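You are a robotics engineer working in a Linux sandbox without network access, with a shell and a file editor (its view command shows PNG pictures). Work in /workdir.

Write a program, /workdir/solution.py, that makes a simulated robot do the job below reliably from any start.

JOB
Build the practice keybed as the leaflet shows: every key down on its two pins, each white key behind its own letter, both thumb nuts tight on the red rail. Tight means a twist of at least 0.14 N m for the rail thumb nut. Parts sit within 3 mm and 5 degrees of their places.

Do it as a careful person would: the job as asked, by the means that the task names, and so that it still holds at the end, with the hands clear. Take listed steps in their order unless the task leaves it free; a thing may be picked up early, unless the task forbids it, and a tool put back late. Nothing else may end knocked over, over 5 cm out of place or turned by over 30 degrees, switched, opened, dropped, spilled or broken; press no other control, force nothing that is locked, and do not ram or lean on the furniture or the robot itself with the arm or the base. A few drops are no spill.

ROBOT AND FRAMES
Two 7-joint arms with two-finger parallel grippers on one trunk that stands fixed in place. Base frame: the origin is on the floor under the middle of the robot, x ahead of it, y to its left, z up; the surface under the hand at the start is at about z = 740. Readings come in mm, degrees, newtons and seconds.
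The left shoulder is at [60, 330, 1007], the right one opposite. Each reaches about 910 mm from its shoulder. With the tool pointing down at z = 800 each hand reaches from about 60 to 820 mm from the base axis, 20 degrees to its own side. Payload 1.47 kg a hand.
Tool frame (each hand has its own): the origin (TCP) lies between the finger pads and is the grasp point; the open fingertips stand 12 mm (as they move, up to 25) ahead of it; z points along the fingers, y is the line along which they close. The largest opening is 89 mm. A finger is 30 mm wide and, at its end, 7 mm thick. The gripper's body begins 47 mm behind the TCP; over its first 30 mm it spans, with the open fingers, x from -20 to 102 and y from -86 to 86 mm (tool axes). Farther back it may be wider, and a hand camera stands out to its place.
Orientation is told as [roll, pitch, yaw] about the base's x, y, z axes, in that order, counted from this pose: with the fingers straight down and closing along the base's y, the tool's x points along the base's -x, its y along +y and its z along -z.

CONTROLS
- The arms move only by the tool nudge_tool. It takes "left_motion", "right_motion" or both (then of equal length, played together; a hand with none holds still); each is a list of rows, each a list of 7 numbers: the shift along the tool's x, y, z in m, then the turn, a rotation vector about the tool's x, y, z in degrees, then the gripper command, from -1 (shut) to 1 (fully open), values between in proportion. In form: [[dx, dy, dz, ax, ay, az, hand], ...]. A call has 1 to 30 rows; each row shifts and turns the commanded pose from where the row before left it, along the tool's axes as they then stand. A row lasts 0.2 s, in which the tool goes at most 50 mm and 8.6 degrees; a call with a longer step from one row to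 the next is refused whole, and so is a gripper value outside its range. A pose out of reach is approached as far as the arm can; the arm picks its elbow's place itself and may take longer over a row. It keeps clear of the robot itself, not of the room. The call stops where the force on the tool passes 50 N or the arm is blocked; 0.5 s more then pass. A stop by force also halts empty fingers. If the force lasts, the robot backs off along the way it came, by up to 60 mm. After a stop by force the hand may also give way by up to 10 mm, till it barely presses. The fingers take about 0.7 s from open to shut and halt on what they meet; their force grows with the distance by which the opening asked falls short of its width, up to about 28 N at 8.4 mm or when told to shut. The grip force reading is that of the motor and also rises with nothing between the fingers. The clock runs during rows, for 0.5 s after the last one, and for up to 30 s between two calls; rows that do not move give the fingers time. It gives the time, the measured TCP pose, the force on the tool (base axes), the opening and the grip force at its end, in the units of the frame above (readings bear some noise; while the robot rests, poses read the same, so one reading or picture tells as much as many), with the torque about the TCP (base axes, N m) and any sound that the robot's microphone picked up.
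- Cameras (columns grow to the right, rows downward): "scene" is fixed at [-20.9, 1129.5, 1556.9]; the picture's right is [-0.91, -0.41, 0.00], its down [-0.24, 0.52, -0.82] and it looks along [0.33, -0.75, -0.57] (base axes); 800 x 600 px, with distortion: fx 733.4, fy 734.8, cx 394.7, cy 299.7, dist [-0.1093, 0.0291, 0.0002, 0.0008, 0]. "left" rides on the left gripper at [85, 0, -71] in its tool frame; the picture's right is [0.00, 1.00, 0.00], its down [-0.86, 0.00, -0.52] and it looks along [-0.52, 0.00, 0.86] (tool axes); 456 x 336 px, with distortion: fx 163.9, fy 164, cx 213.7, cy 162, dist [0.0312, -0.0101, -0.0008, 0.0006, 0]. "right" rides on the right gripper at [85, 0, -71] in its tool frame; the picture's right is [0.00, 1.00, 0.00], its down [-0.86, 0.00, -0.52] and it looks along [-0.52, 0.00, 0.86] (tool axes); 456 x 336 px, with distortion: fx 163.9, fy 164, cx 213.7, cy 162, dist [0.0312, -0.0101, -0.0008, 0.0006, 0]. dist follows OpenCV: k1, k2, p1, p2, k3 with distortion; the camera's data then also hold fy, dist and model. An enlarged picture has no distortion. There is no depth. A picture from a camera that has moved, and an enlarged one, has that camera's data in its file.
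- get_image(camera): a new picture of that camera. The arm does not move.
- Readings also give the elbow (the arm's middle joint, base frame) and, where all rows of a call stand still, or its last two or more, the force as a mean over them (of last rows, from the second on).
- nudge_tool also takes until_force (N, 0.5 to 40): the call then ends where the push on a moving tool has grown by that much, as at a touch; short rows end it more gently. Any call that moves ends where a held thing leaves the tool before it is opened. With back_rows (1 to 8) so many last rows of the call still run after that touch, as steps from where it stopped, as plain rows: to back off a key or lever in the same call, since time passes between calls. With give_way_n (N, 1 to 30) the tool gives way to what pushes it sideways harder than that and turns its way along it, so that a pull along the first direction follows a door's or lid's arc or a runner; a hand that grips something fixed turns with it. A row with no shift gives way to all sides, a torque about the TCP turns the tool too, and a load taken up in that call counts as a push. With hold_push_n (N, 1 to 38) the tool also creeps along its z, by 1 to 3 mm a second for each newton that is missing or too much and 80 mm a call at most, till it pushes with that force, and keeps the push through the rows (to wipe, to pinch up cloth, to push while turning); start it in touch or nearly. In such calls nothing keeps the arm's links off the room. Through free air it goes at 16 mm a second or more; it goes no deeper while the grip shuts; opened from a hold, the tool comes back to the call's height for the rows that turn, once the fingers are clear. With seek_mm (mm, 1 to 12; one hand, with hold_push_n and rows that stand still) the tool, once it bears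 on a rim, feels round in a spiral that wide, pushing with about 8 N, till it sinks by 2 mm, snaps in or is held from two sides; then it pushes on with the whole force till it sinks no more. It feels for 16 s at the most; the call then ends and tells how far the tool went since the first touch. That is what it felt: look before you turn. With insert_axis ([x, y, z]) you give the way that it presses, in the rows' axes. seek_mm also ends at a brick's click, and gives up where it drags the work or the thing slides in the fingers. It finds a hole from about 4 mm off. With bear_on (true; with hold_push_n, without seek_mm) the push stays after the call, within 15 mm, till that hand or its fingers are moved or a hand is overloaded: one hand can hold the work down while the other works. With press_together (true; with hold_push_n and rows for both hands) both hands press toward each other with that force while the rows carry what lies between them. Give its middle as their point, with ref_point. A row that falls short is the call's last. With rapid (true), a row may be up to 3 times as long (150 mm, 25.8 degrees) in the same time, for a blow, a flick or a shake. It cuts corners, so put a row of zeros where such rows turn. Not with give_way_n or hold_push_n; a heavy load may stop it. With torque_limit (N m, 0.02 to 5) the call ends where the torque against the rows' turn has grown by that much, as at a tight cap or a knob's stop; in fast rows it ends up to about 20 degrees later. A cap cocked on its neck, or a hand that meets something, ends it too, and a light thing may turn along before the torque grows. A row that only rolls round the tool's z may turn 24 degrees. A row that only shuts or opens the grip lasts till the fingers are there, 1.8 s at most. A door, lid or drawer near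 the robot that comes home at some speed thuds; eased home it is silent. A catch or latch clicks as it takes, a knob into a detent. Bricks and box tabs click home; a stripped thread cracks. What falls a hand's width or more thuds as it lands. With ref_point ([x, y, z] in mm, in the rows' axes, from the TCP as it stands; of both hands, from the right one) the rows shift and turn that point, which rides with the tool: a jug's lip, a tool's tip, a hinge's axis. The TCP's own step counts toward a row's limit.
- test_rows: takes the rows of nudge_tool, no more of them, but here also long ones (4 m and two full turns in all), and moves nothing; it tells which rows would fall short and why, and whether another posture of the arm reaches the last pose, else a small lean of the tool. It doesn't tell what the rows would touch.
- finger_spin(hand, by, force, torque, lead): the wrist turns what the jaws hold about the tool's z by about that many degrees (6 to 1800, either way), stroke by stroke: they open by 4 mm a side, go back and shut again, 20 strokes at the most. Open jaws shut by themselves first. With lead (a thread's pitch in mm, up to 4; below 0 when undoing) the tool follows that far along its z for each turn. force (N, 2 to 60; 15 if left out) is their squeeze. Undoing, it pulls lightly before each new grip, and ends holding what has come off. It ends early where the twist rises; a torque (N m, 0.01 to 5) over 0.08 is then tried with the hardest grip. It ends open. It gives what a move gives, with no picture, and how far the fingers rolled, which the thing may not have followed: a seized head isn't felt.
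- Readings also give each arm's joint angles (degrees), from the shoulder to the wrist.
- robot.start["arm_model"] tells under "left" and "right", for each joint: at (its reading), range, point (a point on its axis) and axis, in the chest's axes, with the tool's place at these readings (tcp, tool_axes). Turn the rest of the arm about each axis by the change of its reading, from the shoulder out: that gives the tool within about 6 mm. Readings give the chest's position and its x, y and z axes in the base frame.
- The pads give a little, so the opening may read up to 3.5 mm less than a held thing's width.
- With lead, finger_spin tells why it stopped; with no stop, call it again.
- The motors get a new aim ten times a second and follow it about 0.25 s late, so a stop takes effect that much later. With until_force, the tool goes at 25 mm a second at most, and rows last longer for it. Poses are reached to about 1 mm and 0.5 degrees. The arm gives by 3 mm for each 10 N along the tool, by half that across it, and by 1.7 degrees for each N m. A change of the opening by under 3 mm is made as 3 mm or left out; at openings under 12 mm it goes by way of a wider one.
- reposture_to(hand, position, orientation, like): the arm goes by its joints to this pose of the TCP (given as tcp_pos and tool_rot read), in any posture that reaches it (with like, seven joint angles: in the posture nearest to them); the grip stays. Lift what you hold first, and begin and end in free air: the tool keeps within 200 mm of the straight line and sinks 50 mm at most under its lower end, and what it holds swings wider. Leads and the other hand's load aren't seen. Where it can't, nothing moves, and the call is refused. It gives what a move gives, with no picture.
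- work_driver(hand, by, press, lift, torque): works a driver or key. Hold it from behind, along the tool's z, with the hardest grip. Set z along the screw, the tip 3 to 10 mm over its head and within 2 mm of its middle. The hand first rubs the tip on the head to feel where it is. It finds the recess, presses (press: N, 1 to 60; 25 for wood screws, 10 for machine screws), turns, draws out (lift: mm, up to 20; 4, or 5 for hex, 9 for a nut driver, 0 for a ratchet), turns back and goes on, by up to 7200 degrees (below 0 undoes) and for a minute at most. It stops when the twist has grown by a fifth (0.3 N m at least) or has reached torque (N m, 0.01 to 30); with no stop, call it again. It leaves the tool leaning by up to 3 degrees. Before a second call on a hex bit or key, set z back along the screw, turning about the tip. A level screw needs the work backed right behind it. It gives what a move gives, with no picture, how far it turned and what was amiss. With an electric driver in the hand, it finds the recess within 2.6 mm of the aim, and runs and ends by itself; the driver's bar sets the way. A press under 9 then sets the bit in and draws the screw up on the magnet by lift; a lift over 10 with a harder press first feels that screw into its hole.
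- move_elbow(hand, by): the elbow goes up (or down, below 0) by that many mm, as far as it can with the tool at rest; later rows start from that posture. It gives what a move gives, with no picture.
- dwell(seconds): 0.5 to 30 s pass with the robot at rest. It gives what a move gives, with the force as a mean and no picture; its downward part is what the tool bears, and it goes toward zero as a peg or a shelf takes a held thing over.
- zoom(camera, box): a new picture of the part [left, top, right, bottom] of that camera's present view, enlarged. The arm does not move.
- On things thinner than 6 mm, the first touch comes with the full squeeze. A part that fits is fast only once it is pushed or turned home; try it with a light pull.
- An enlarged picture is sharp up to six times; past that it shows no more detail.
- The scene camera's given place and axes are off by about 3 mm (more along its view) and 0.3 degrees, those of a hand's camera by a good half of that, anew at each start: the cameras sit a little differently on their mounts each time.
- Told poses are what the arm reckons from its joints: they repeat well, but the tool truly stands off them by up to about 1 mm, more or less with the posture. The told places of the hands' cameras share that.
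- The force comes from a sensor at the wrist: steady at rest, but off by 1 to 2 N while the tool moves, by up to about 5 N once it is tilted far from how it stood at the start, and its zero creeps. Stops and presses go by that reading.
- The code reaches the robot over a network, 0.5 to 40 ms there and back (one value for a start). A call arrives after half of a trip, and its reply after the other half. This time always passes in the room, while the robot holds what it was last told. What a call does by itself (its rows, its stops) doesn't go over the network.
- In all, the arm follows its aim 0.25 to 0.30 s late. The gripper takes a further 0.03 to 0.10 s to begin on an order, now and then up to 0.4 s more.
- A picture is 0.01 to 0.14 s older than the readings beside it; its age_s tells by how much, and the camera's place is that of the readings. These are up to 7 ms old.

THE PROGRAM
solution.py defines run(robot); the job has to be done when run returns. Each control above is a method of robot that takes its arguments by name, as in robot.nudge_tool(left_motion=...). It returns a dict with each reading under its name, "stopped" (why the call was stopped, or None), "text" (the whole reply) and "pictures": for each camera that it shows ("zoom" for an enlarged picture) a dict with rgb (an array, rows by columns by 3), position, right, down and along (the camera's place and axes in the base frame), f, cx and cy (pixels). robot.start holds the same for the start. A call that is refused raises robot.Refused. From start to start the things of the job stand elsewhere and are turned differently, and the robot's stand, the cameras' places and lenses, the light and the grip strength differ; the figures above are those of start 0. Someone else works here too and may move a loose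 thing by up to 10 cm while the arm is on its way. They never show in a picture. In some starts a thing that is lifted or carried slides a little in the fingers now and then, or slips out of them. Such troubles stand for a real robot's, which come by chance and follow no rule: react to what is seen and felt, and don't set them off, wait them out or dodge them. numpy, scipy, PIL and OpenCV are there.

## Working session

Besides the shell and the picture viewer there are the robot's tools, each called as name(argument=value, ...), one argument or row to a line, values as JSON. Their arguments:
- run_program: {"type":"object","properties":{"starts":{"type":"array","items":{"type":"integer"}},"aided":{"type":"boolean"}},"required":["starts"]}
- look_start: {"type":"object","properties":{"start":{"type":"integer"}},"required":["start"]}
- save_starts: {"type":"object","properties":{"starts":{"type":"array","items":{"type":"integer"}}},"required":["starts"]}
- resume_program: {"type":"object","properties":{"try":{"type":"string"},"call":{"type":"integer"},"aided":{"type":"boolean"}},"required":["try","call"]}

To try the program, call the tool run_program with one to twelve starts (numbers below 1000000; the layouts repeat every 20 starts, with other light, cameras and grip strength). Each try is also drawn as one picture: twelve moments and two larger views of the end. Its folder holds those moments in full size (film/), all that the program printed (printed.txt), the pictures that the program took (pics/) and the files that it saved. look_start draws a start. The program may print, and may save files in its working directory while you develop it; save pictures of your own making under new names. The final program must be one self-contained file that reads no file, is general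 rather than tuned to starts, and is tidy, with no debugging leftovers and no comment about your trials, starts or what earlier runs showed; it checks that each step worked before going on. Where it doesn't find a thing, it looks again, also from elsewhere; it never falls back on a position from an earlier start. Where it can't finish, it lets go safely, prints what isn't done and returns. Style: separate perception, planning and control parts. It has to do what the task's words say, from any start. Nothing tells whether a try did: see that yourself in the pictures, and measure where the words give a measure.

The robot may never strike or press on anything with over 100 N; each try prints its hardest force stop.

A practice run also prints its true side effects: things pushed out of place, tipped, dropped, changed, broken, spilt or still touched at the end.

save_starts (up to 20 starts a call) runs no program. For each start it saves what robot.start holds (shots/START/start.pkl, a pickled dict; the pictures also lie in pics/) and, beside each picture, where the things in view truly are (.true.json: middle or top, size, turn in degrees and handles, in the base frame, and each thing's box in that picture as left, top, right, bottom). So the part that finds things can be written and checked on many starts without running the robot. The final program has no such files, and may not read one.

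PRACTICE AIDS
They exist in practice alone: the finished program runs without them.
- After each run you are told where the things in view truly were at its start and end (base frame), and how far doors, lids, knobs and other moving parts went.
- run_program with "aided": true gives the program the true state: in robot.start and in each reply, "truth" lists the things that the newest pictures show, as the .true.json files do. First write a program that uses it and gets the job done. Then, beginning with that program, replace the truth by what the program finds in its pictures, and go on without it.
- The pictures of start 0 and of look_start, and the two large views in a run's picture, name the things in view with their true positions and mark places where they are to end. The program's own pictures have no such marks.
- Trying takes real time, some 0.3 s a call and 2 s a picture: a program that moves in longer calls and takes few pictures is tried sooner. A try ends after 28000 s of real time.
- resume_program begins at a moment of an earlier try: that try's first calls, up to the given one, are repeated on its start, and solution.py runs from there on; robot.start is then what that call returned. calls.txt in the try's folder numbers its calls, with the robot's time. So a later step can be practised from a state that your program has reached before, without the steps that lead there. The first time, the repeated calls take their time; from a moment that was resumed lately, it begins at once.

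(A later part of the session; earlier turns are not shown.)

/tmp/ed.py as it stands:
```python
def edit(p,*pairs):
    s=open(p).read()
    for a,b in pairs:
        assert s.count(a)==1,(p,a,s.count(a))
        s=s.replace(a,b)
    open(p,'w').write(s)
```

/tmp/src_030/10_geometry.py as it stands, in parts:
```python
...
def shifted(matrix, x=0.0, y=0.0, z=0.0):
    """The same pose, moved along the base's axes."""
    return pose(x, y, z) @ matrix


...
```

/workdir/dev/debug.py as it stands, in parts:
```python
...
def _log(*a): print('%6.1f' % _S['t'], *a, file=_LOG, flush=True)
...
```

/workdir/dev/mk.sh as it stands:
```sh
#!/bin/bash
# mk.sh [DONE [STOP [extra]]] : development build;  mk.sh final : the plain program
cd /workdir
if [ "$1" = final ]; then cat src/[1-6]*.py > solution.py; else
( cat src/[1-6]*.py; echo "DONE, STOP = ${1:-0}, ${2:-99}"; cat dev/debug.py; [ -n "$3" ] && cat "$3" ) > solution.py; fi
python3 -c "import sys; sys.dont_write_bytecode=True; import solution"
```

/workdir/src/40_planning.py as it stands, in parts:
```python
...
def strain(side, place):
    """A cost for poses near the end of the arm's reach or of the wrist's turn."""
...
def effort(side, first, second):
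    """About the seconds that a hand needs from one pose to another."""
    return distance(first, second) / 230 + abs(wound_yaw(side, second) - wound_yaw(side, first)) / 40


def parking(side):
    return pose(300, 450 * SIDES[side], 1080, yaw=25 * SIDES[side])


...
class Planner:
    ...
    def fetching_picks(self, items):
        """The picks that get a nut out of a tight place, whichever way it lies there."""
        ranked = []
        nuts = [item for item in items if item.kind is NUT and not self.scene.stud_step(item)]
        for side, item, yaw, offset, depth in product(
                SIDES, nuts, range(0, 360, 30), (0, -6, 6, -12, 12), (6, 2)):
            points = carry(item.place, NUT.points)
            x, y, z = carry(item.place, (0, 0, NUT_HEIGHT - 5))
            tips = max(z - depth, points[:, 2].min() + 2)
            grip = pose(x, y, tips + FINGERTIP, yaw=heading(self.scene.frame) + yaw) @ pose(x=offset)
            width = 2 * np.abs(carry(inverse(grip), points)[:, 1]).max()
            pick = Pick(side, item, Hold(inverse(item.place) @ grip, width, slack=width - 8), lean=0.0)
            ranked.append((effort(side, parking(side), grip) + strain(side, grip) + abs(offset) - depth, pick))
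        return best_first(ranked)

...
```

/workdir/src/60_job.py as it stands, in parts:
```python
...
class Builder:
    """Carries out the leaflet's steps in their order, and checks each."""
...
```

```bash
cd /workdir && cat src/60_job.py; cat dev/debug.py
```

```text
# ======================================================================================
# The job
# ======================================================================================

WIDE_VIEW = (-0.8, -1.0, 0.8, 0.3), 1.8
CLOSE_VIEW = (-0.7, -0.95, 0.7, 0.55), 2.0
SEATED, ON_ITS_PINS, NEAR_SEAT = 2.5, 8.3, 14.0
NUT_TORQUE = 0.22


class Builder:
    """Carries out the leaflet's steps in their order, and checks each."""

    ATTEMPTS = 16

    def __init__(self, robot):
        self.robot = robot
        self.hands = {side: Hand(robot, side) for side in SIDES}
        self.active = self.hands["left"]
        self.scene = Scene()
        self.planner = Planner(self.scene)
        self.failed_grips = []

    # ---- Getting about ----

    def other(self, hand):
        return next(other for other in self.hands.values() if other is not hand)

    def route(self, hand, goal):
        return self.planner.route(hand.side, hand.place, goal, hand.body, hand.yaw)

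    def park(self, hand):
        if distance(hand.place, parking(hand.side)) > 20:
            self.follow(hand, self.route(hand, parking(hand.side)))

    def follow(self, hand, path):
        if path is None:
            raise Mishap(f"the {hand.side} hand finds no way there")
        hand.move(*path)

    def way(self, hand, goal, onward=()):
        """Gives the hand the floor; a route to the goal that its arm can follow, and on, or None."""
        self.park(self.other(hand))
        self.active = hand
        path = self.route(hand, goal)
        if path is None or hand.can_follow([*path, *onward]):
            return path
        self.follow(hand, self.route(hand, self.planner.drawn_in(hand.side, hand.body)))
        path = self.route(hand, goal)
        return path if path and hand.can_follow([*path, *onward]) else None

    def travel(self, hand, goal):
        self.follow(hand, self.way(hand, goal))

    def nearest_hand(self, place):
        return self.hands[min(SIDES, key=lambda side: from_shoulder(side, place)[0])]

    # ---- Looking ----

    def look_from(self, station):
        hand = self.nearest_hand(station)
        self.travel(hand, aimed(hand.side, station))
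        return hand.view(*WIDE_VIEW)

    def prepare(self):
        for hand in self.hands.values():
            hand.take_working_posture()
            hand.set_fingers(FULL_OPENING)
            for _ in range(3):
                if hand.camera.calibrate(hand.place):
                    break
                hand.move(shifted(hand.place, x=-25, z=15))

    def search_frame(self):
        for station in stations(self.scene):
            view = self.look_from(at_height(station, self.scene.level + 330))
            if self.scene.find_frame(view, self.active.burden):
                return
        raise Mishap("the frame is not to be seen")

    def survey(self):
        self.search_frame()
        views = []
        for station in stations(self.scene)[:3]:
            views.append(self.look_from(station))
            if len(views) == 1:
                self.scene.find_frame(views[0])
            self.scene.find_parts(views[-1], KINDS)
        self.scene.find_leaflet(views)
        self.scene.note_mat()

    def look_over(self, station, kind):
        """Brings what is known of the loose parts up to date, and looks for a fallen one of that kind."""
        scene, view = self.scene, self.look_from(station)
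        scene.review(view)
        scene.find_parts(view, scene.missing())
        for stray in scene.strays([view], kind)[:2] if kind in scene.missing() else ():
            if kind in scene.missing():
                closer = self.look_from(second_station(scene, stray.place, view.eye))
                scene.admit(scene.strays([closer, view], kind, [stray]))

    def search(self, kind):
        """Looks from one station after another while a part of that kind is missing."""
        for station in stations(self.scene):
            if kind not in self.scene.missing():
                break
            self.look_over(station, kind)
        if not self.scene.items(kind):
            raise Mishap(f"the {kind.name} is not to be seen")

    # ---- Taking and laying down ----

    def feasible(self, pick):
        """Whether there is room for the pick and the arm reaches all of its way."""
        if not self.planner.set_opening(pick):
            return False
        onward = []
        if pick.seat is not None:
            target = self.scene.frame @ pick.seat @ pick.hold.place
            body = hand_solid(pick.opening) + pick.load.solid
            onward = self.planner.route(pick.side, pick.grip, target, body)
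        turns = [pick.grip @ pose(yaw=turn) for turn in (-3, 3)]
        return onward is not None and self.way(self.hands[pick.side], pick.grip, turns + onward) is not None

    def failures(self, pick):
        return sum(distance(pick.grip, grip) < 6 for grip in self.failed_grips)

    def picks(self, step):
        """All the ways to take the step's part, untried ones first; then those to clear its neighbours."""
        places = {side: hand.place for side, hand in self.hands.items()}
        items = self.scene.next_items(step.kind)
        picks = (self.planner.direct_picks(step, places)[:24] + self.planner.tipping_picks(items)
                 + self.planner.relay_picks(items) + self.planner.fetching_picks(items))
        yield from sorted(picks, key=self.failures)
        yield from self.planner.relay_picks(self.scene.neighbours(items))

    def choose_pick(self, step):
        for pick in self.picks(step):
            if self.feasible(pick):
                return pick
        self.scene.loose = [item for item in self.scene.loose if item.kind is not step.kind]
        raise Mishap(f"no hand gets at the {step.kind.name}")

    def look_again(self, hand, item):
        """Makes sure, from close above it, that a part still lies as it was seen."""
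        expected = item.place
        if not self.scene.refresh(hand.view(*CLOSE_VIEW), item, either_way_up=item.kind is NUT):
            raise Mishap(f"the {item.kind.name} is no longer where it was")
        if displacement(item.kind, expected, item.place) > 20:
            raise Mishap(f"the {item.kind.name} does not lie as was thought")

    def take(self, pick):
        hand, item = self.hands[pick.side], pick.item
        hand.asked = pick.opening
        self.travel(hand, shifted(pick.grip, z=LOOK_GAP + item.kind.depth))
        if self.scene.behind(item.place) < 0:
            self.look_again(hand, item)
        self.scene.loose.remove(item)
        stud = self.scene.stud_step(item)
        if stud:
            item.place = pose(*self.scene.seat(stud)[:3, 3], yaw=heading(item.place)) @ pose(z=1)
        try:
            self.close_in(hand, pick)
            if stud:
                hand.unscrew(2 * NUT_TORQUE)
            hand.lift(20)
        except Mishap:
            self.failed_grips.append(pick.grip)
            raise
        self.failed_grips.clear()

    def close_in(self, hand, pick):
        hand.move(pick.grip @ pose(z=pick.item.kind.depth + 12))
        if hand.probe(pick.grip, stride=4) > 2.5:
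            raise Mishap(f"the fingers met something at the {pick.item.kind.name}")
        hand.grasp(pick.load, pick.hold.slack)

    def set_down(self, hand, step):
        """Lays the held part on a free spot of the mat."""
        load, leeway = hand.load, 12
        for place in self.planner.set_downs(hand.side, load, step)[:8]:
            goal = place @ inverse(load.place)
            path = self.way(hand, shifted(goal, z=30), [goal])
            if path:
                hand.move(*path)
                if hand.probe(shifted(goal, z=-4)) < leeway:
                    self.scene.loose.append(Item(load.kind, place, 1.0))
                    hand.release(play=8)
                    hand.lift(20)
                    return
                # An early touch on several spots means that the part hangs lower than was thought.
                leeway += 8
        raise Mishap(f"there is no free spot for the {load.kind.name}")

    def tip_over(self, hand, lean):
        """Leans the hand by that much, lets the nut in it settle on the mat, and looks how it lies."""
        kind = hand.load.kind
        for goal in self.planner.tippings(hand.side, hand.load, lean)[:12]:
            path = self.way(hand, shifted(goal, z=20), [goal])
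            if path:
                hand.move(*path)
                hand.probe(goal)
                hand.release(play=12)
                hand.lift(40)
                return self.look_over(station_over(self.scene, goal, 180), kind)
        raise Mishap(f"there is no room to turn the {kind.name} up")

    def hand_over(self, giver, hold):
        """Passes a part that lay on its side to the other hand, which holds it a quarter turned."""
        taker, load = self.other(giver), giver.load
        self.travel(giver, pose(370, 0, self.scene.level + 150, roll=-45 * SIDES[giver.side]))
        pick = Pick(taker.side, Item(load.kind, giver.place @ load.place, 1.0), hold)
        taker.asked = hold.width + 24
        ready = pick.grip @ pose(z=LOOK_GAP + load.kind.depth)
        taker.move(ready @ pose(z=70), ready)
        cover = hand_solid(giver.opening).placed(giver.place)
        seen = fit([taker.view(*CLOSE_VIEW)], load.kind.shape, pick.item.place, (3, 3, 3, 1, 2, 2), cover)
        if seen.quality > LIKELY:
            pick.item.place = seen.place
        try:
            self.close_in(taker, pick)
        except Mishap:
            taker.move(ready @ pose(z=70))
            raise
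        giver.release(play=20)
        giver.move(giver.place @ pose(z=70), stride=20)
        return taker

    # ---- Fitting ----

    def line_up(self, hand, step, seat):
        """Brings the held part just above its pins, by views that show both."""
        load = hand.load
        for _ in range(6):
            view = hand.view(*CLOSE_VIEW)
            held = find_held(view, load.kind, hand.place, hand.place @ load.place)
            if held.quality < POSSIBLE:
                raise Mishap(f"the {load.kind.name} does not sit well in the fingers")
            load.place = inverse(hand.place) @ held.place
            if not self.scene.find_frame(view, hand.burden):
                self.search_frame()
                raise Mishap("the frame is no longer where it was")
            hover = self.planner.hover(step, seat)
            goal, miss = hover @ inverse(load.place), displacement(load.kind, held.place, hover)
            if miss < 2.5:
                return hand.settle(goal)
            hand.move(*([at_height(goal, hand.place[2, 3])] if miss > 20 else []), goal)

    def lower(self, hand, step, seat):
        """Lowers the held part over its pins, and lets go of it there."""
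        goal = self.planner.hover(step, seat) @ inverse(hand.load.place)
        self.travel(hand, self.planner.raised(goal, hand.body))
        for offset in (0, -0.6, -1.3, 0, 1.2):
            self.line_up(hand, step, pose(x=offset) @ seat)
            hover = hand.place
            left = hand.probe(shifted(hover, z=-self.planner.descent(step, hand.load, hover)))
            if left < 2 or self.scene.height(step, hand.place @ hand.load.place) < ON_ITS_PINS:
                return
            hand.move(hover, stride=7)
        raise Mishap(f"the {step.name} does not go over its pins")

    def look_at_seat(self, hand, step, felt_down=False):
        """The part on the step's seat as the hand sees it, or None if there is none."""
        view = hand.view(*CLOSE_VIEW)
        self.scene.find_frame(view, step.kind.shape.solid.placed(self.scene.seat(step)))
        seen = self.scene.find_seated(view, step, felt_down)
        return seen if seen.trust > LIKELY else None

    def press(self, hand, item):
        """Presses gently on the middle of a part with the shut fingers; gives the pose it is felt at."""
        start, opening = hand.place, hand.asked
        top = levelled(item.place @ pose(z=item.kind.points[:, 2].max())) @ pose(z=FINGERTIP)
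        top = top @ pose(yaw=heading(start) - heading(top))
        hand.asked = 0.0
        hand.move(at_height(top, start[2, 3]), shifted(top, z=8))
        hand.probe(shifted(top, z=-NEAR_SEAT - 4))
        felt = shifted(item.place, z=hand.place[2, 3] - top[2, 3])
        hand.move(at_height(top, start[2, 3]), start)
        hand.set_fingers(opening)
        return felt

    def is_seated(self, hand, step):
        """Whether the part is down on its seat; if it is only near it, it counts as loose."""
        seen = self.look_at_seat(hand, step)
        if seen and SEATED < self.scene.miss(step, seen) < NEAR_SEAT:
            height = self.scene.height(step, self.press(hand, seen))
            seen = self.look_at_seat(hand, step, felt_down=abs(height) < SEATED)
        if seen and self.scene.miss(step, seen) > SEATED:
            self.scene.loose.append(seen)
        return seen is not None and self.scene.miss(step, seen) <= SEATED

    def fit_part(self, hand, step, seat):
        self.lower(hand, step, seat)
        hand.release()
        hand.lift(15 + LOOK_GAP)
        if not self.is_seated(hand, step):
            raise Mishap(f"the {step.name} is not down on its seat")

    def screw_on(self, hand, step, seat):
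        """Sets the nut on its stud and spins it tight. Its height is felt: a picture hardly shows it."""
        self.lower(hand, step, seat)
        load = hand.load
        if not hand.tighten(NUT_TORQUE):
            hand.grasp(load)
            hand.unscrew(2 * NUT_TORQUE)
            hand.lift(20)
            raise Mishap(f"the {step.name} does not run down its thread and tighten")
        hand.lift(15 + LOOK_GAP)
        if not self.look_at_seat(hand, step):
            raise Mishap(f"the {step.name} is not on its stud")

    def advance(self, step):
        """Takes a part of the step's kind, and fits it or lays it where it can be fitted from."""
        self.search(step.kind)
        pick = self.choose_pick(step)
        hand = self.hands[pick.side]
        self.take(pick)
        if pick.lean is not None:
            self.tip_over(hand, pick.lean)
        elif pick.seat is None:
            self.set_down(self.hand_over(hand, pick.onward) if pick.onward else hand, step)
        else:
            (self.screw_on if step.kind is NUT else self.fit_part)(hand, step, pick.seat)
            self.scene.built.append(step)

    # ---- Putting things right ----

    def recover(self, step):
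        """Empties the hands after a mishap, and looks where it happened."""
        scene, place = self.scene, self.active.place
        at_seat = distance(place, scene.seat(step)) < 120
        seat_may_be_taken = at_seat and self.active.load is not None
        for hand in self.hands.values():
            if hand.load:
                self.set_down(hand, step)
        if step.kind is NUT and NUT in scene.missing() and at_seat:
            seen = self.look_at_seat(self.hand_above(step), step)
            scene.admit([seen] if seen and seen.trust > SURE else [])
        if any(map(scene.stud_step, scene.loose)):
            return
        self.look_over(station_over(scene, place, 230), step.kind)
        near = [item for item in scene.items(step.kind) if scene.miss(step, item) < NEAR_SEAT]
        if (near or seat_may_be_taken) and step.kind is not NUT:
            scene.loose = [item for item in scene.loose if item not in near]
            if self.is_seated(self.hand_above(step), step):
                scene.built.append(step)

    def hand_above(self, step):
        """Brings a hand to where it has a close view of the step's seat."""
        above = self.scene.seat(step) @ step.kind.hold().place @ pose(z=15 + LOOK_GAP)
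        hand = self.hands[min(SIDES, key=lambda side: strain(side, above))]
        self.travel(hand, above)
        return hand

    def carry_out(self, step):
        troubled = False
        for _ in range(self.ATTEMPTS):
            try:
                if troubled:
                    self.recover(step)
                troubled = False
                if step not in self.scene.built:
                    self.advance(step)
            except Mishap as mishap:
                print(f"{step.name}: {mishap}")
                troubled = True
            if step in self.scene.built:
                return
        raise Mishap(f"the {step.name} could not be fitted")

    def build(self):
        self.prepare()
        self.survey()
        for step in STEPS:
            self.carry_out(step)

    def let_go(self, hand):
        """Lays the held part on the mat or, failing that, on whatever is under it."""
        try:
            self.set_down(hand, STEPS[len(self.scene.built)])
        except Mishap:
            if hand.load:
                hand.probe(at_height(hand.place, self.scene.level))
                hand.release(play=30)

    def finish(self):
        """Leaves both hands empty and clear of the work."""
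        for hand in sorted(self.hands.values(), key=lambda hand: hand is not self.active):
            try:
                if hand.load:
                    self.let_go(hand)
                self.park(hand)
            except (Mishap, self.robot.Refused) as trouble:
                print(f"The {hand.side} hand is not parked: {trouble}")


def run(robot):
    builder = Builder(robot)
    try:
        builder.build()
    except (Mishap, robot.Refused) as trouble:
        print(f"Stopped: {trouble}")
    finally:
        builder.finish()
        undone = [step.name for step in STEPS if step not in builder.scene.built]
        print("Not done: " + ", ".join(undone) if undone else "The keybed is built.")


# ---------------- development only ----------------
import time as _time, pickle as _pickle, os as _os, traceback as _tb
np.set_printoptions(suppress=True, linewidth=170, precision=2)
_LOG = open('log.txt', 'w'); _S = {'t': 0, 'n': 0, 'truth': None}
def _log(*a): print('%6.1f' % _S['t'], *a, file=_LOG, flush=True)
def _p(m): return '(%.1f %.1f %.1f | %.1f %.1f %.1f)' % (*m[:3, 3], *Rotation.from_matrix(m[:3, :3]).as_euler('xyz', degrees=True))
def _wrap(owner, name, after=None, before=None):
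    old = owner[name] if isinstance(owner, dict) else getattr(owner, name)
    def new(*a, **k):
        if before: before(*a, **k)
        r = old(*a, **k)
        if after: after(r, *a, **k)
        return r
    owner.__setitem__(name, new) if isinstance(owner, dict) else setattr(owner, name, new)
class _Spy:
    def __init__(s, r): s._r = r; s.start = r.start; s.Refused = r.Refused; s.calls = 0
    def __getattr__(s, n):
        f = getattr(s._r, n)
        def g(**k):
            t = _time.time(); r = f(**k); s.calls += 1; c = _S.setdefault('T', {}).setdefault(n, [0, 0]); c[0] += 1; c[1] += round(_time.time() - t, 2)
            if 'time' in r: _S['t'] = r['time']
            if r.get('truth'): _S['truth'] = r['truth']
            extra = [l for l in r['text'].split('\n') if not l.startswith(('left_', 'right_', 'time', 'chest', 'truth', 'left joints', 'right joints'))]
            if n != 'zoom' and extra and extra != ['every row is in reach'] and 'changed by as much' not in extra[0]: _log('  #%d' % s.calls, n, str(extra)[:420])
            _S['calls'] = s.calls; _S['last'] = r
            return r
        return g
def _saveview(v, cam, *a):
    _S['n'] += 1; v.n = _S['n']; _os.makedirs('v', exist_ok=True)
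    cv2.imwrite('v/%03d.png' % v.n, np.dstack([v.rgb[..., ::-1], v.valid * 255]).round().astype(np.uint8))
    _pickle.dump(dict(eye=v.eye, axes=v.axes, focal=v.focal, centre=v.centre, own=(v.own_hand.poses, v.own_hand.halves), cast=cam.cast), open('v/%03d.pkl' % v.n, 'wb'))
_wrap(Camera, 'view', _saveview)
_wrap(Camera, 'calibrate', lambda r, c, h: _log('calib', c.side, r, c.offset))
_wrap(Scene, 'find_frame', lambda r, s, v, *a: _log(' v%d frame' % v.n, r, _p(s.frame) if r else '', 'q%.2f s%.2f' % _S['fit']))
_wrap(Scene, 'find_leaflet', lambda r, s, v: _log('leaflet', _p(inverse(s.frame) @ s.leaflet.poses[0]), 'q%.2f s%.2f' % _S['fit']))
_wrap(Scene, 'strays', lambda r, s, v, *k: _log(' v%s strays' % [x.n for x in v], '; '.join('%.2f %s' % (i.trust, _p(i.place)) for i in r)))
def _fp(r, s, v, kinds, anyhow=False):
    if kinds: _log(' v%d parts' % v.n, anyhow, '; '.join('%s %.2f %s' % (i.kind.name, i.trust, _p(i.place)) for i in s.loose if i.kind in kinds and (len(kinds) < 5 or i.trust < .8)), 'missing', [k.name for k in s.missing()])
_wrap(Scene, 'find_parts', _fp)
_wrap(Scene, 'refresh', lambda r, s, v, i, **k: _log(' v%d item' % v.n, r, '%.2f' % i.trust, _p(i.place), 'from', _S['was']), lambda s, v, i, **k: _S.update(was=_p(i.place)))
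_wrap(Scene, 'find_seated', lambda r, s, v, st, fd: _log(' v%d seated' % v.n, '%.2f' % r.trust, _p(inverse(s.frame @ st.seat) @ r.place), 'd%.1f' % displacement(st.kind, r.place, s.frame @ st.seat)))
_wrap(globals(), 'fit', lambda r, *a, **k: _S.update(fit=(r.quality, r.shown)))
_wrap(globals(), 'find_held', lambda r, v, k, h, e: _log(' v%d held' % v.n, '%.2f' % r.quality, _p(r.place), 'diff', _p(inverse(e) @ r.place)))
_wrap(Hand, 'probe', lambda r, h, g, *a, **k: _log(' probe left %.1f' % r, _p(h.place), _S['last'][h.side + '_contact_force'], '#%d' % _S['calls']))
_wrap(Hand, 'grasp', lambda r, h, l, *a: _log(' grasp %.1f of %.1f' % (h.opening, l.width), _S['last'][h.side + '_contact_force'], '#%d' % _S['calls']))
_wrap(Builder, 'advance', None, lambda b, st: _log('== %s  (call %d, real %.0f)' % (st.name, _S['calls'], _time.time() - _S['t0'])))
_wrap(Builder, 'choose_pick', lambda r, b, st: _log(' pick', r.side, 'direct' if r.seat is not None else 'HANDOVER' if r.onward else 'TIP%d' % r.lean if r.lean is not None else 'RELAY', _p(r.grip), 'open %.0f' % r.opening))
_wrap(Builder, 'press', lambda r, b, h, i: _log(' PRESS felt', _p(r)))
_wrap(Mishap, '__init__', lambda r, m, *a: _log('MISHAP', *a, '#%d' % _S.get('calls', 0)))
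_run = run
def run(robot):
    _S['t0'] = _time.time(); spy = _Spy(robot)
    if DONE:
        _wrap(Builder, 'prepare', lambda r, b: b.scene.built.extend(STEPS[:DONE]))
    if STOP < len(STEPS): del STEPS[STOP:]
    _run(spy)
    _log('end, real %.0f' % (_time.time() - _S['t0']), {k: (n, round(t)) for k, (n, t) in _S['T'].items()})
_wrap(Hand, 'settle', lambda r, h, g: _log(' settled in %d' % (_S['calls'] - _S['c0']), twist_between(g, h.place)), lambda h, g: _S.update(c0=_S['calls']))
```

```bash
cd /workdir && sed -n 1,330p src/30_perception.py
```

```text
# ======================================================================================
# Perception
# ======================================================================================

def chroma_and_light(rgb, blur):
    red, green, blue = cv2.split(np.log(cv2.GaussianBlur(rgb.astype(np.float32), (0, 0), blur) + 8))
    return np.stack([red - green, green - blue]), (red + green + blue) / 3


def colour_cast(rgb):
    """How far the mat's colour in this picture is from its true one; None without a mat."""
    chroma, light = chroma_and_light(rgb, 1.5)
    chroma, centre = chroma[:, (light > 4.0) & (light < 5.1)].T, MAT_CHROMA
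    for radius in (0.11, 0.09, 0.07, 0.06):
        near = chroma[np.linalg.norm(chroma - centre, axis=1) < radius]
        if len(near) < 0.05 * light.size:
            return None
        centre = np.median(near, axis=0)
    return centre - MAT_CHROMA


class View:
    """A pinhole picture with its camera's place, and what stands between it and the room."""

    def __init__(self, rgb, valid, eye, axes, focal, centre, own_hand, cast):
        self.rgb = rgb.astype(np.float32)
        self.valid = cv2.erode(valid.astype(np.uint8), np.ones((7, 7)), borderValue=0)
        self.eye, self.axes, self.focal, self.centre = eye, axes, focal, centre
        self.own_hand = own_hand
        self._chroma, self._light = chroma_and_light(rgb, 0.7)
        if cast is not None:
            self._chroma -= cast[:, None, None]
        self._paints = {}

    def project(self, points):
        local = (points - self.eye) @ self.axes.T
        return self.centre + self.focal * local[..., :2] / np.maximum(local[..., 2:], 1e-3)

    @staticmethod
    def sample(image, pixels):
        grid = np.clip(pixels, -9, 9999).astype(np.float32).reshape(len(pixels), -1, 2)
        values = cv2.remap(image, grid, None, cv2.INTER_LINEAR)
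        return values.reshape(pixels.shape[:-1] + image.shape[2:])

    def shows(self, points):
        return self.sample(self.valid, self.project(points)) > 0

    def paint(self, index):
        """For each pixel, from 0 to 1, how well it fits that paint."""
        if index not in self._paints:
            self._paints[index] = (self._match(PAINT_NAMES[index]) * self.valid).astype(np.float32)
        return self._paints[index]

    def _match(self, name):
        if name == "hole":
            around = cv2.morphologyEx(self._light, cv2.MORPH_CLOSE, np.ones((25, 25)))
            return (np.clip((around - self._light - 0.15) / 0.25, 0, 1)
                    * np.clip((4.9 - self._light) / 0.4, 0, 1))
        (u0, v0), (u1, v1), width, (darkest, lightest) = PAINTS[name]
        u, v, du, dv = self._chroma[0] - u0, self._chroma[1] - v0, u1 - u0, v1 - v0
        share = np.clip((u * du + v * dv) / (du * du + dv * dv), 0, 1)
        miss = ((u - share * du) ** 2 + (v - share * dv) ** 2) / width ** 2
        miss += (np.maximum(np.maximum(darkest - self._light, self._light - lightest), 0) / 0.2) ** 2
        match = 1 / (1 + miss * miss)
        if name == "brass":
            return np.maximum(match, np.clip((self._light - 5.3) / 0.12, 0, 1))
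        return match


class Camera:
    """A hand's camera. Windows are [left, top, right, bottom] in tangents from its axis."""

    def __init__(self, robot, side):
        self.robot, self.side = robot, side
        self.cast, self.offset = None, np.zeros(3)
        lens = (robot.start.get("pictures") or {}).get(side)
        lens = lens or robot.get_image(camera=side)["pictures"][side]
        self.size = np.array(lens["rgb"].shape[1::-1], float)
        self.focal, self.middle = lens["f"], np.array([lens["cx"], lens["cy"]])
        self.distortion = [*lens.get("dist", (0, 0))[1::-1], 1]

    def _tiles(self, low, high, zoom):
        tile, half = self.size / self.focal / zoom, self.size / zoom / 2
        counts = np.maximum(1, np.ceil(((high - low) / tile - 0.1) / 0.92)).astype(int)
        rows = [np.linspace(a + 0.48 * t, b - 0.48 * t, n) if n > 1 else [(a + b) / 2]
                for a, b, t, n in zip(low, high, tile, counts)]
        for aim in np.array(list(product(*rows))):
            pixel = self.middle + self.focal * aim * np.polyval(self.distortion, aim @ aim)
            pixel = np.clip(pixel, half, self.size - half)
            box = [int(round(edge)) for edge in (*(pixel - half), *(pixel + half))]
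            yield self.robot.zoom(camera=self.side, box=box)["pictures"]["zoom"]

    def view(self, window, zoom, own_hand):
        """Joins enlarged pictures into one view of the window."""
        low = np.maximum(window[:2], -self.middle / self.focal)
        high = np.minimum(window[2:], (self.size - self.middle) / self.focal)
        focal = self.focal * zoom
        canvas = tuple(((high - low) * focal).astype(int))
        total, weight, places = 0.0, 0.0, []
        for picture in self._tiles(low, high, zoom):
            scale, centre = focal / picture["f"], np.array([picture["cx"], picture["cy"]])
            warp = np.c_[np.eye(2) * scale, -low * focal - scale * centre]
            ramps = [np.minimum(np.minimum(np.arange(n), np.arange(n)[::-1]), 12)
                     for n in picture["rgb"].shape[:2]]
            feather = cv2.warpAffine(np.outer(*ramps).astype(np.float32), warp, canvas)
            total += feather[..., None] * cv2.warpAffine(
                picture["rgb"].astype(np.float32), warp, canvas,
                flags=cv2.INTER_CUBIC, borderMode=cv2.BORDER_REPLICATE)
            weight += feather
            places.append([picture[key] for key in ("position", "right", "down", "along")])
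        eye, *axes = np.mean(places, axis=0)
        rgb = np.clip(total / np.maximum(weight, 1e-6)[..., None], 0, 255)
        if self.cast is None:
            self.cast = colour_cast(rgb)
        return View(rgb, weight > 0, eye + self.offset @ axes, np.array(axes), focal, -low * focal,
                    own_hand, self.cast)

    def calibrate(self, hand):
        """Finds how the camera sits on its mount from the open fingers; False if they don't show."""
        view = self.view((-0.65, -0.1, 0.65, 0.7), 2.1, Solid())
        fingers = fit([view], open_fingers_shape(), hand, (3, 3, 3, 0.1, 0.1, 0.1))
        if fingers.quality > POSSIBLE:
            self.offset += view.axes @ (hand - fingers.place)[:3, 3]
        return fingers.quality > POSSIBLE


class Outline:
    """The marks of a shape that a view shows at a pose, and the evidence for borders near them."""

    STEP = 0.5

    def __init__(self, view, shape, place, cover, reach, limit=700):
        self.view = view
        marks = shape.placed(place).marks
        point, _, normal, across = marks.transpose(1, 0, 2)
        frontal = (normal * unit(view.eye - point)).sum(axis=1)
        chosen = np.flatnonzero((frontal > 0.12) & view.shows(point))
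        self.shown = len(chosen) / max((frontal > 0.12).sum(), 1)
        if len(chosen) > 3 * limit:
            chosen = chosen[np.linspace(0, len(chosen) - 1, 3 * limit).astype(int)]
        point, along, normal, across = marks[chosen].transpose(1, 0, 2)
        pixel = view.project(point)
        tangent = unit(view.project(point + 0.1 * along) - pixel)
        inward = np.c_[tangent[:, 1], -tangent[:, 0]]
        breadth = ((view.project(point + across) - pixel) * inward).sum(axis=1)

        def hidden(solid):
            return (solid.hides(view.eye, point + 0.1 * normal)
                    | solid.hides(view.eye, point + 0.1 * normal + 1.5 * unit(across)))

        exposed = (breadth > 2.5) & ~hidden(view.own_hand + shape.solid.placed(place))
        seen = exposed & ~hidden(cover)
        self.count = seen.sum()
        if not self.count:
            return
        self.shown *= min(1.0, 2 * self.count / exposed.sum())
        self.paints, self.frontal = shape.paints[chosen][seen], frontal[chosen][seen]
        self.groups = 2 * self.paints + (np.abs(shape.marks[chosen][seen, 1, 0]) < 0.7)
        self.offsets = np.arange(-reach, reach + 0.1, self.STEP)
        self._read(pixel[seen], inward[seen], tangent[seen], breadth[seen])
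        self._linearise(shape.marks[chosen][seen, 0], place, pixel[seen], inward[seen])

    def _read(self, pixel, inward, tangent, breadth):
        view = self.view
        line = pixel[:, None] + self.offsets[:, None] * inward[:, None]

        def colours(offset):
            return sum(view.sample(view.rgb, line + offset * inward[:, None] + aside * tangent[:, None])
                       for aside in (-1, 0, 1)) / 3

        inner, outer = colours(0.75), colours(-0.75)
        self.slope = np.linalg.norm(inner - outer, axis=2)
        contrast = self.slope / (np.linalg.norm(inner + outer, axis=2) / 2 + 30)
        step = (np.clip(breadth / 2, 1.5, 3)[:, None] * inward)[:, None]
        self.inside, outside = np.zeros((2, *contrast.shape))
        for paint in np.unique(self.paints):
            rows = self.paints == paint
            self.inside[rows] = view.sample(view.paint(paint), (line + step)[rows])
            outside[rows] = view.sample(view.paint(paint), (line - step)[rows])
        peak = self.slope >= maximum_filter1d(self.slope, 5, axis=1)
        peak[:, [0, -1]] = False
        peak &= view.sample(view.valid, line) > 0
        self.evidence = (peak * contrast ** 2 / (contrast ** 2 + 0.07 ** 2)
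                         * (0.1 + 0.9 * self.inside) * (1 - 0.5 * outside))

    def _linearise(self, local, place, pixel, inward):
        """How far each mark moves across its border for each part of a twist."""
        moves = [self.view.project(carry(place @ twist_pose(axis * 0.01), local)) - pixel
                 for axis in np.eye(6)]
        self.jacobian = np.stack([(move * inward).sum(axis=1) for move in moves], axis=1) / 0.01

    def borders(self):
        """The offset of the likeliest border at each mark, and its evidence."""
        rows = np.arange(self.count)
        nearness = 1 / (1 + (self.offsets / self.offsets[-1]) ** 2)
        best = np.clip((self.evidence * nearness).argmax(axis=1), 1, len(self.offsets) - 2)
        before, peak, after = (self.slope[rows, best + k] for k in (-1, 0, 1))
        fraction = np.clip((before - after) / (2 * (before - 2 * peak + after) - 1e-6), -0.5, 0.5)
        return self.offsets[best] + self.STEP * fraction, self.evidence[rows, best]


@dataclass
class Fit:
    place: np.ndarray
    quality: float = 0.0   # from 0 to 1: how well paints and borders agree with the pictures
    shown: float = 0.0     # the share of its marks within a picture; less if most of them are covered


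def outlines(views, shape, place, cover, reach):
    found = (Outline(view, shape, place, cover, reach) for view in views)
    return [outline for outline in found if outline.count >= 8]


def rough_twist(found, spread):
    """Draws twists from a narrowing cloud, for the one that lays most marks on borders."""
    jacobian = np.vstack([outline.jacobian for outline in found])
    groups = np.concatenate([outline.groups for outline in found])
    weights = 1 / np.sqrt(np.bincount(groups)[groups])
    evidence = np.vstack([outline.evidence for outline in found]) * weights[:, None] / weights.sum()
    stride = len(groups) // 300 + 1
    jacobian, evidence = jacobian[::stride], evidence[::stride] * stride
    rows, middle = np.arange(len(evidence)), evidence.shape[1] // 2
    draws = np.random.default_rng(0).standard_normal((500, 6))
    draws[0] = 0
    mean, root = np.zeros(6), np.diag(spread)
    for blur in (5, 4, 3, 2.5, 2, 1.5, 1):
        span = int(blur / Outline.STEP) * 2
        table = np.max([np.roll(evidence, k, axis=1) * (1 - abs(k) / (span + 1))
                        for k in range(-span, span + 1)], axis=0)
        table[:, [0, -1]] = 0
        twists = mean + draws @ root.T
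        cells = np.rint(twists @ jacobian.T / Outline.STEP).astype(int) + middle
        scores = table[rows, np.clip(cells, 0, 2 * middle)].sum(axis=1)
        elite = twists[np.argsort(0.004 * ((twists / spread) ** 2).sum(axis=1) - scores)[:30]]
        mean = elite[0]
        root = np.linalg.cholesky(1.3 * np.cov(elite.T) + np.diag((0.03 * spread) ** 2))
    return mean


def fine_twist(found, drift, spread):
    """Robust least squares of the borders' offsets, held near the expected pose by the spread."""
    jacobian = np.vstack([outline.jacobian for outline in found])
    offset, evidence = np.hstack([outline.borders() for outline in found])
    twist, prior = np.zeros(6), 1 / spread ** 2
    for scale in (2.0, 1.2, 0.8, 0.6, 0.5):
        weight = evidence / (1 + ((offset - jacobian @ twist) / scale) ** 2) ** 2
        twist = np.linalg.solve(jacobian.T * weight @ jacobian + np.diag(prior),
                                jacobian.T @ (weight * offset) - prior * drift)
    return twist


def judge(found):
    """The agreement of paints and borders; each paint has a say, lengthwise and crosswise."""
    groups = np.concatenate([outline.groups for outline in found])
    support = []
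    for outline in found:
        near = np.abs(outline.offsets) <= 1.1
        support.append(0.7 * np.minimum(1, 1.6 * outline.evidence[:, near].max(axis=1))
                       + 0.3 * outline.inside[:, near].mean(axis=1))
    weights = np.concatenate([outline.frontal for outline in found]) ** 2
    totals = np.bincount(groups, weights)
    means = np.bincount(groups, weights * np.concatenate(support)) / (totals + 1e-9)
    return np.exp(np.average(np.log(means + 0.01), weights=np.minimum(totals, 25)))


def fit(views, shape, expected, spread, cover=Solid()):
    """Finds a shape near its expected pose; the spread is along and about the shape's own axes."""
    spread = np.array(spread, float)
    found = outlines(views, shape, expected, cover, 1)
    if not found:
        return Fit(expected)
    blur = max(np.percentile(np.linalg.norm(o.jacobian * spread, axis=1), 80) for o in found)
    found = outlines(views, shape, expected, cover, int(np.clip(2.5 * blur, 6, 45)))
    place = expected @ twist_pose(rough_twist(found, spread))
    for reach in (5, 3, 2):
        found = outlines(views, shape, place, cover, reach)
        if not found:
            return Fit(expected)
        place = place @ twist_pose(fine_twist(found, twist_between(expected, place), spread))
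    found = outlines(views, shape, place, cover, 2)
    if not found:
        return Fit(expected)
    return Fit(place, judge(found), max(outline.shown for outline in found))


class Scanner:
    """Slides the upward faces of a shape over a view, at every turn, to propose where it lies."""

    CELL, RANGE, MARGIN = 2.5, 380.0, 64

    def __init__(self, view, level):
        self.view, self.level, self._layers = view, level, {}
        cells = np.arange(-self.RANGE, self.RANGE + 1, self.CELL)
        ahead = view.eye + view.axes[2] * 0.4 * (view.eye[2] - level)
        grid = np.stack(np.meshgrid(ahead[0] + cells, ahead[1] + cells, level, indexing="ij"), -1)[:, :, 0]
        x, y, height, width = np.array(cv2.boundingRect(view.shows(grid).astype(np.uint8)))[[1, 0, 3, 2]]
        self.grid = grid[x:x + height, y:y + width]

    def _layer(self, paint, z, inside):
        key = paint, z, inside
        if key not in self._layers:
            layer = self.view.sample(self.view.paint(paint), self.view.project(self.grid + (0, 0, z)))
            if inside:
                layer = (layer + cv2.dilate(layer, np.ones((3, 3)))) / 2
            padding = (self.MARGIN + 1, self.MARGIN + 1), (0, self.MARGIN)
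            self._layers[key] = np.pad(layer, padding).ravel()
        return self._layers[key]

    def _probes(self, shape):
        """Points that should show a face's paint, and points beside the face that should not."""
        upward = shape.marks[:, 2, 2] > 0.65
        paints = np.unique(shape.paints[upward])
        for paint in paints:
            marks = shape.marks[upward & (shape.paints == paint)]
            marks = marks[np.linspace(0, len(marks), min(len(marks) // 6 + 3, 16),
                                      endpoint=False).astype(int)]
            for point, _, _, across in marks:
                depth = np.linalg.norm(across)
                for offset, sign in ((min(depth / 2, 5), 1.0), (-5, -0.6)):
                    weight = 1000 * sign / len(marks) / len(paints)
                    layer = self._layer(paint, round(point[2]), sign > 0)
                    yield (point + across / depth * offset)[:2], (layer * weight).astype(np.int16)

    def proposals(self, shape, period, count):
        """The best few poses, each with its score."""
        if not self.grid.size:
            return []
        points, layers = zip(*self._probes(shape))
```

```bash
cd /workdir && sed -n 331,640p src/30_perception.py
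```

```text
        rows, columns = self.grid.shape[:2]
        stride = columns + self.MARGIN
        best, turn = np.zeros((2, rows * stride), np.int16)
        for yaw in range(0, int(period), 3):
            total = np.zeros_like(best)
            cells = np.rint(np.array(points) @ pose(yaw=yaw)[:2, :2].T / self.CELL).astype(int)
            for start, layer in zip((cells[:, 0] + self.MARGIN + 1) * stride + cells[:, 1], layers):
                total += layer[start:start + total.size]
            turn[total > best] = yaw
            np.maximum(best, total, out=best)
        best, turn = (values.reshape(rows, stride)[:, :columns].copy() for values in (best, turn))
        places, least = [], max(350, 0.6 * best.max())
        while len(places) < count and best.max() > least:
            i, j = np.unravel_index(best.argmax(), best.shape)
            places.append((best[i, j], pose(*self.grid[i, j], yaw=turn[i, j])))
            cv2.circle(best, (int(j), int(i)), 4, 0, -1)
        return places


FLAT, RAISED, ASKEW = (3, 3, 0.6, 0.2, 0.2), (3, 3, 2.5, 1.5, 1, 2), (5, 5, 7, 9, 7, 4)
POSSIBLE, LIKELY, PLAIN, SURE, CERTAIN = 0.42, 0.52, 0.6, 0.66, 0.88


@dataclass(eq=False)
class Item:
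    """A loose part as it was last seen."""
    kind: Kind
    place: np.ndarray
    trust: float

    @property
    def solid(self):
        return self.kind.shape.solid.placed(self.place)

    @property
    def roll(self):
        """The quarter turn about its length that it lies at."""
        return 90 * round(np.degrees(np.arctan2(self.place[2, 1], self.place[2, 2])) / 90) % 360

    def overlaps(self, solid):
        core = Solid(self.solid.poses, 0.4 * self.solid.halves)
        return solid.gap(core.points(step=10)) < -1

    def covers(self, solid, eye):
        """Whether most of it lies in line with the solid, as seen from the eye."""
        return solid.hides(eye, eye + 2 * (carry(self.place, self.kind.points[::5]) - eye)).mean() > 0.75


def better(*fits):
    return max(fits, key=lambda found: found.quality)


def fit_loosely(views, shape, place, spread, cover):
    found = fit(views, shape, place, spread, cover)
    return fit(views, shape, found.place, np.array(spread) / 2, cover)


def fit_either(view, shape, usual, unusual, cover, margin):
    """Fits a shape for two cases, each a pose and a spread; the second has to be better by the margin."""
    first = fit([view], shape, *usual, cover)
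    if first.quality < CERTAIN:
        second = fit_loosely([view], shape, *unusual, cover)
        if second.quality > first.quality + margin:
            return second
    return first


def distinct(items, eye=None):
    """The items without those that share their room, or their line of sight, with a more trusted one."""
    kept = []
    for item in sorted(items, key=lambda item: -item.trust):
        if not any(item.overlaps(other.solid) or other.overlaps(item.solid)
                   or (eye is not None and item.covers(other.solid, eye)) for other in kept):
            kept.append(item)
    return kept


def propose(view, kinds, levels, fallen=False):
    """Guesses at parts of these kinds at one of these heights; the likeliest first."""
    guesses = []
    for level in levels:
        scanner = Scanner(view, level)
        for kind in kinds:
            for roll in kind.rolls if fallen else (0,):
                rest, period = kind.resting(roll), 360 if roll % 180 else kind.period
                found = scanner.proposals(kind.shape.placed(rest), period, 3 * kind.count)
                guesses += [Item(kind, place @ rest, score) for score, place in found]
    return sorted(guesses, key=lambda guess: -guess.trust)


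def detect_frame(view, shape, level):
    """The likeliest fit of the frame, with what is built on it, anywhere in the view."""
    proposals = Scanner(view, level).proposals(shape, 360, 3)
    fits = [fit([view], shape, place, (4, 4, 5, 0.3, 0.3, 2)) for _, place in proposals]
    return max(fits, key=lambda found: found.quality * found.shown, default=Fit(pose()))


def find_held(view, kind, hand, expected):
    """Fits a part in the hand, where it sits as expected or else has slid and pitched."""
    pads = hand @ pose(z=kind.depth / 2 - FINGERTIP)
    inside = inverse(pads) @ expected
    found = fit_either(view, kind.shape.placed(inside), (pads, (0.8, 0.7, 0.5, 0.3, 0.15, 0.3)),
                       (pads, (5, 0.7, 4, 0.3, 6, 0.3)), Solid(), 0.12 if kind is NUT else 0.06)
    return Fit(found.place @ inside, found.quality)


def displacement(kind, first, second):
    """How far apart any point of a part is between two poses."""
    return min(np.linalg.norm(carry(place, kind.points) - carry(second, kind.points), axis=1).max()
               for place in kind.alike(first))


class Scene:
    """What has been seen on the bench."""

    TABLE, MAT = 740.0, 12.0

    def __init__(self):
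        self.frame, self.leaflet = None, Solid()
        self.built = []   # the steps that are done
        self.loose = []   # the parts that are still to be fitted
        self.mat = None   # the region that is known to be mat

    @property
    def level(self):
        return self.TABLE + self.MAT if self.frame is None else self.frame[2, 3]

    @property
    def assembly(self):
        return sum((step.kind.shape.placed(step.seat) for step in self.built), FRAME)

    @property
    def fixed(self):
        """The solid of the frame with all that is built on it."""
        return Solid() if self.frame is None else self.assembly.solid.placed(self.frame)

    def seat(self, step):
        return self.frame @ step.seat

    def miss(self, step, item):
        """How far a part is from the step's seat."""
        return displacement(step.kind, item.place, self.seat(step))

    def height(self, step, place):
        """How far a pose is above the step's seat."""
        return (inverse(self.seat(step)) @ place)[2, 3]

    def behind(self, place):
        """How far a pose is past the rear of the frame, whose parts hide what lies there from the front."""
        x, y = (inverse(self.frame) @ place)[:2, 3]
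        return x - BOARD_REAR if abs(y) < STUD_Y + 30 else -np.inf

    def standing(self, without=None):
        pins = Solid() if self.frame is None else PINS.placed(self.frame)
        return sum((item.solid for item in self.loose if item is not without), self.fixed + pins)

    def is_sunk(self, item):
        """Whether a part at this pose would reach into the frame, the mat or the table."""
        points = carry(item.place, item.kind.points)
        on_mat = self.mat is not None and (self.mat.find_simplex(points[:, :2]) >= 0).all()
        return item.overlaps(self.fixed) or points[:, 2].min() < self.level - 5 - (0 if on_mat else self.MAT)

    def is_borne(self, item):
        """Whether a part at this pose would rest on the bench or on something that stands there."""
        points = carry(item.place, item.kind.points)
        return points[:, 2].min() < self.level + 6 or self.standing(without=item).gap(points) < 6

    def stud_step(self, item):
        """If it is a nut that may have caught a stud's thread, the step for that stud; else None."""
        return next((step for step in STEPS
                     if item.kind is step.kind is NUT and self.miss(step, item) < step.lead + 3), None)

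    def items(self, kind):
        return [item for item in self.loose if item.kind is kind]

    def wanted(self, kind):
        return kind.count - sum(step.kind is kind for step in self.built)

    def missing(self):
        return [kind for kind in KINDS
                if sum(item.trust > SURE for item in self.items(kind)) < self.wanted(kind)]

    def next_items(self, kind):
        """The parts of that kind to choose from: first those that lie on top of something."""
        astray = [item for item in self.items(kind) if item.trust > PLAIN
                  and carry(item.place, kind.points)[:, 2].max() > self.level + 44]
        return astray or self.items(kind)

    def neighbours(self, items):
        """The other loose parts that lie close against one of these."""
        return [other for other in self.loose if other not in items and any(
            item.solid.gap(carry(other.place, other.kind.points)) < 15 for item in items)]

    def find_frame(self, view, cover=Solid()):
        """Updates the frame's pose; False if the view doesn't show it well."""
        found = Fit(pose())
        if self.frame is not None:
            found = fit([view], self.assembly, levelled(self.frame), (2, 2, 2, 0.2, 0.2, 0.7), cover)
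        if found.quality < POSSIBLE:
            found = detect_frame(view, self.assembly, self.level)
        if found.quality < POSSIBLE or found.shown < 0.2:
            return False
        self.frame = found.place
        return True

    def find_leaflet(self, views):
        """Fits the leaflet, which stands close behind the frame."""
        behind = levelled(self.frame) @ pose(x=131)
        found = fit(views, LEAFLET, behind, (20, 25, 1, 0.3, 1.5, 4))
        found = fit(views, LEAFLET, found.place, (4, 6, 1, 0.3, 1.5, 1))
        self.leaflet = LEAFLET.solid.placed(found.place if found.quality > LIKELY else behind)

    def examine(self, views, kind, place, cover):
        """Fits a loose part near a pose: as lying flat on the mat, or else askew on something."""
        rest, eye = kind.resting(Item(kind, place, 0).roll), views[0].eye
        shape, start = kind.shape.placed(rest), place @ inverse(rest)

        def possible(found):
            return Fit(found.place) if self.is_sunk(Item(kind, found.place @ rest, 0)) else found

        def fit_flat(near):
            sight = near[:3, 3] - eye
            flat = pose(*eye + sight * (self.level - eye[2]) / sight[2], yaw=heading(near))
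            return possible(fit(views, shape, flat, (*FLAT, max(2, 280 / kind.length)), cover))

        best = fit_flat(start)
        if best.quality < CERTAIN:
            others = fit(views, shape, start, RAISED, cover), fit_loosely(views, shape, start, ASKEW, cover)
            if better(*others).quality > max(best.quality, POSSIBLE):
                best = better(best, fit_flat(better(*others).place))
            askew = better(*map(possible, others))
            if askew.quality > best.quality + 0.11:
                best = askew
        return Item(kind, best.place @ rest, best.quality * min(1.0, 0.4 + 0.7 * best.shown))

    def detect(self, views, guesses):
        """The parts that are really there, of those guessed at."""
        items, cover = [], self.fixed + self.leaflet
        for guess in guesses:
            if not guess.overlaps(sum((item.solid for item in items if item.trust > 0.8), cover)):
                items.append(self.examine(views, guess.kind, guess.place, cover))
        return distinct(item for item in items if item.trust > LIKELY and not item.overlaps(cover))

    def admit(self, found):
        ranked = distinct([*self.loose, *found])
        self.loose = [item for kind in KINDS for item in
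                      [item for item in ranked if item.kind is kind][:self.wanted(kind)]]

    def find_parts(self, view, kinds):
        """Adds the parts of these kinds that stand upright on the mat."""
        guesses = propose(view, kinds, [self.level])
        self.admit(filter(self.is_borne, self.detect([view], guesses)))

    def strays(self, views, kind, hints=()):
        """What may be a fallen part of that kind, on any side and at any height; the likeliest first."""
        eye = views[0].eye
        seats = {step: Item(kind, self.seat(step), 0) for step in STEPS if step.kind is kind}
        known = [item for item in self.items(kind) if item.trust > SURE]
        known += [seats.pop(step) for step in self.built if step in seats]

        def new(items):
            return [item for item in items if not item.overlaps(self.fixed)
                    and not any(item.covers(other.solid, eye) for other in known)]

        def credible(item):
            return item.trust > SURE and (self.is_borne(item) or len(views) > 1 and item.trust > 0.75)

        levels = self.level + np.array([0, -self.MAT, 20, 40])
        guesses = new(propose(views[0], [kind], levels, fallen=True))[:60]
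        found = self.detect(views, [*hints, *guesses, *seats.values()])
        found = distinct(filter(credible, new(found)), eye)
        return [item for item in distinct(self.loose + found) if item in found]

    def note_mat(self):
        """Takes all that lies between the frame and the flat parts round it to be mat."""
        points = [carry(self.frame, FRAME.solid.points())]
        for item in self.loose:
            if item.trust > SURE and tilt(item.place) < 1 and abs(item.place[2, 3] - self.level) < 3:
                end = np.array([item.kind.length / 2 - 5, 0, 0])
                points.append(carry(item.place, [end, -end]))
        self.mat = Delaunay(np.vstack(points)[:, :2])

    def refresh(self, view, item, either_way_up=False):
        """Updates a loose part, or forgets it if it isn't there."""
        cover = self.standing(without=item)
        places = [item.place, item.place @ item.kind.resting(180)] if either_way_up else [item.place]
        seen = max((self.examine([view], item.kind, place, cover) for place in places),
                   key=lambda seen: seen.trust)
        item.place, item.trust = seen.place, seen.trust
        if seen.trust < PLAIN:
            self.loose.remove(item)
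        return seen.trust >= PLAIN

    def review(self, view):
        """Updates all the loose parts that lie in plain sight."""
        for item in list(self.loose):
            points = carry(item.place, item.kind.points[::7])
            if (view.shows(points) & ~view.own_hand.hides(view.eye, points)).all():
                self.refresh(view, item)

    def find_seated(self, view, step, felt_down):
        """The part of this step as it sits on the frame; it may be raised, unless it was felt to be down."""
        others = sum((done.kind.shape.solid.placed(done.seat)
                      for done in self.built if done is not step), FRAME.solid).placed(self.frame)
        seat = self.seat(step)
        found = fit_either(view, step.kind.shape, (seat, (1, 1, 0.5, 0.3, 0.2, 0.7)),
                           (seat @ pose(z=6), (2, 2, 7, 3, 7, 2)), others, np.inf if felt_down else 0.06)
        return Item(step.kind, found.place, found.quality)
```

```bash
cd /workdir && cat /tmp/ed.py; python3 - <<'E'
import sys; sys.path.insert(0,'/tmp')
from ed import edit
edit('src/40_planning.py',
("""            ranked.append((effort(side, parking(side), grip) + strain(side, grip) + abs(offset) - depth, pick))
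""","""            cost = effort(side, parking(side), grip) + strain(side, grip) + abs(offset) - depth
            ranked.append((cost, pick))
"""))
E
cat > dev/x_press.py <<'E'

# force a "raised" first verdict on some steps, so that the press is exercised
_forced = {"D key", "F key", "high C key", "C sharp", "A sharp", "left cheek block", "rail"}
_las = Builder.look_at_seat
def _las2(b, hand, step, felt_down=False):
    seen = _las(b, hand, step, felt_down)
    if seen and step.name in _forced:
        _forced.discard(step.name); seen.place = shifted(seen.place, z=5); _log(' FORCED raised')
    return seen
Builder.look_at_seat = _las2
E
dev/mk.sh 0 99 dev/x_press.py
```

```text
def edit(p,*pairs):
    s=open(p).read()
    for a,b in pairs:
        assert s.count(a)==1,(p,a,s.count(a))
        s=s.replace(a,b)
    open(p,'w').write(s)
```

run_program(
  starts=[40,51,53,54],
)

```text
start 40: the simulator could not run this start; take another

start 51: the simulator could not run this start; take another

start 53: the simulator could not run this start; take another

start 54: the simulator could not run this start; take another
```

```bash
cd /workdir; ls -lt runs | head -8; df -h /workdir /tmp | cat; du -sh runs shots pics 2>/dev/null; free -m; ps aux --sort=-%mem | head -5
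```

```text
total 316
drwxr-xr-x 5 agent agent 4096 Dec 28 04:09 035_start54
drwxr-xr-x 5 agent agent 4096 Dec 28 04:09 035_start51
drwxr-xr-x 5 agent agent 4096 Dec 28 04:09 035_start53
drwxr-xr-x 5 agent agent 4096 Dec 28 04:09 035_start40
drwxr-xr-x 5 agent agent 4096 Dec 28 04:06 034_start61
drwxr-xr-x 5 agent agent 4096 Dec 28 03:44 033_start61
drwxr-xr-x 5 agent agent 4096 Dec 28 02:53 032_start44
Filesystem      Size  Used Avail Use% Mounted on
/dev/vda        252G  4.9G   77G   6% /
/dev/vda        252G  4.9G   77G   6% /
3.4G	runs
69M	shots
4.0K	pics
               total        used        free      shared  buff/cache   available
Mem:            3984         348        3415          13         461        3635
Swap:              0           0           0
USER       PID %CPU %MEM    VSZ   RSS TTY      STAT START   TIME COMMAND
root         1  0.4  0.3  68636 14592 ?        S<Ll Dec27   5:09 /process_api --firecracker-init --addr 0.0.0.0:2024 --max-ws-buffer-size 32768 --block-local-connections --log-vsock-port 5002 --control-vsock-port 5001 --listen-vsock-port 2024 --tcp-readiness-only --auth-required
agent      449  0.0  0.1   6048  5052 ?        Ss   Dec27   0:01 bash /dev/fd/3
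agent     9434  100  0.1   7112  4208 ?        R    04:32   0:00 ps aux --sort=-%mem
```

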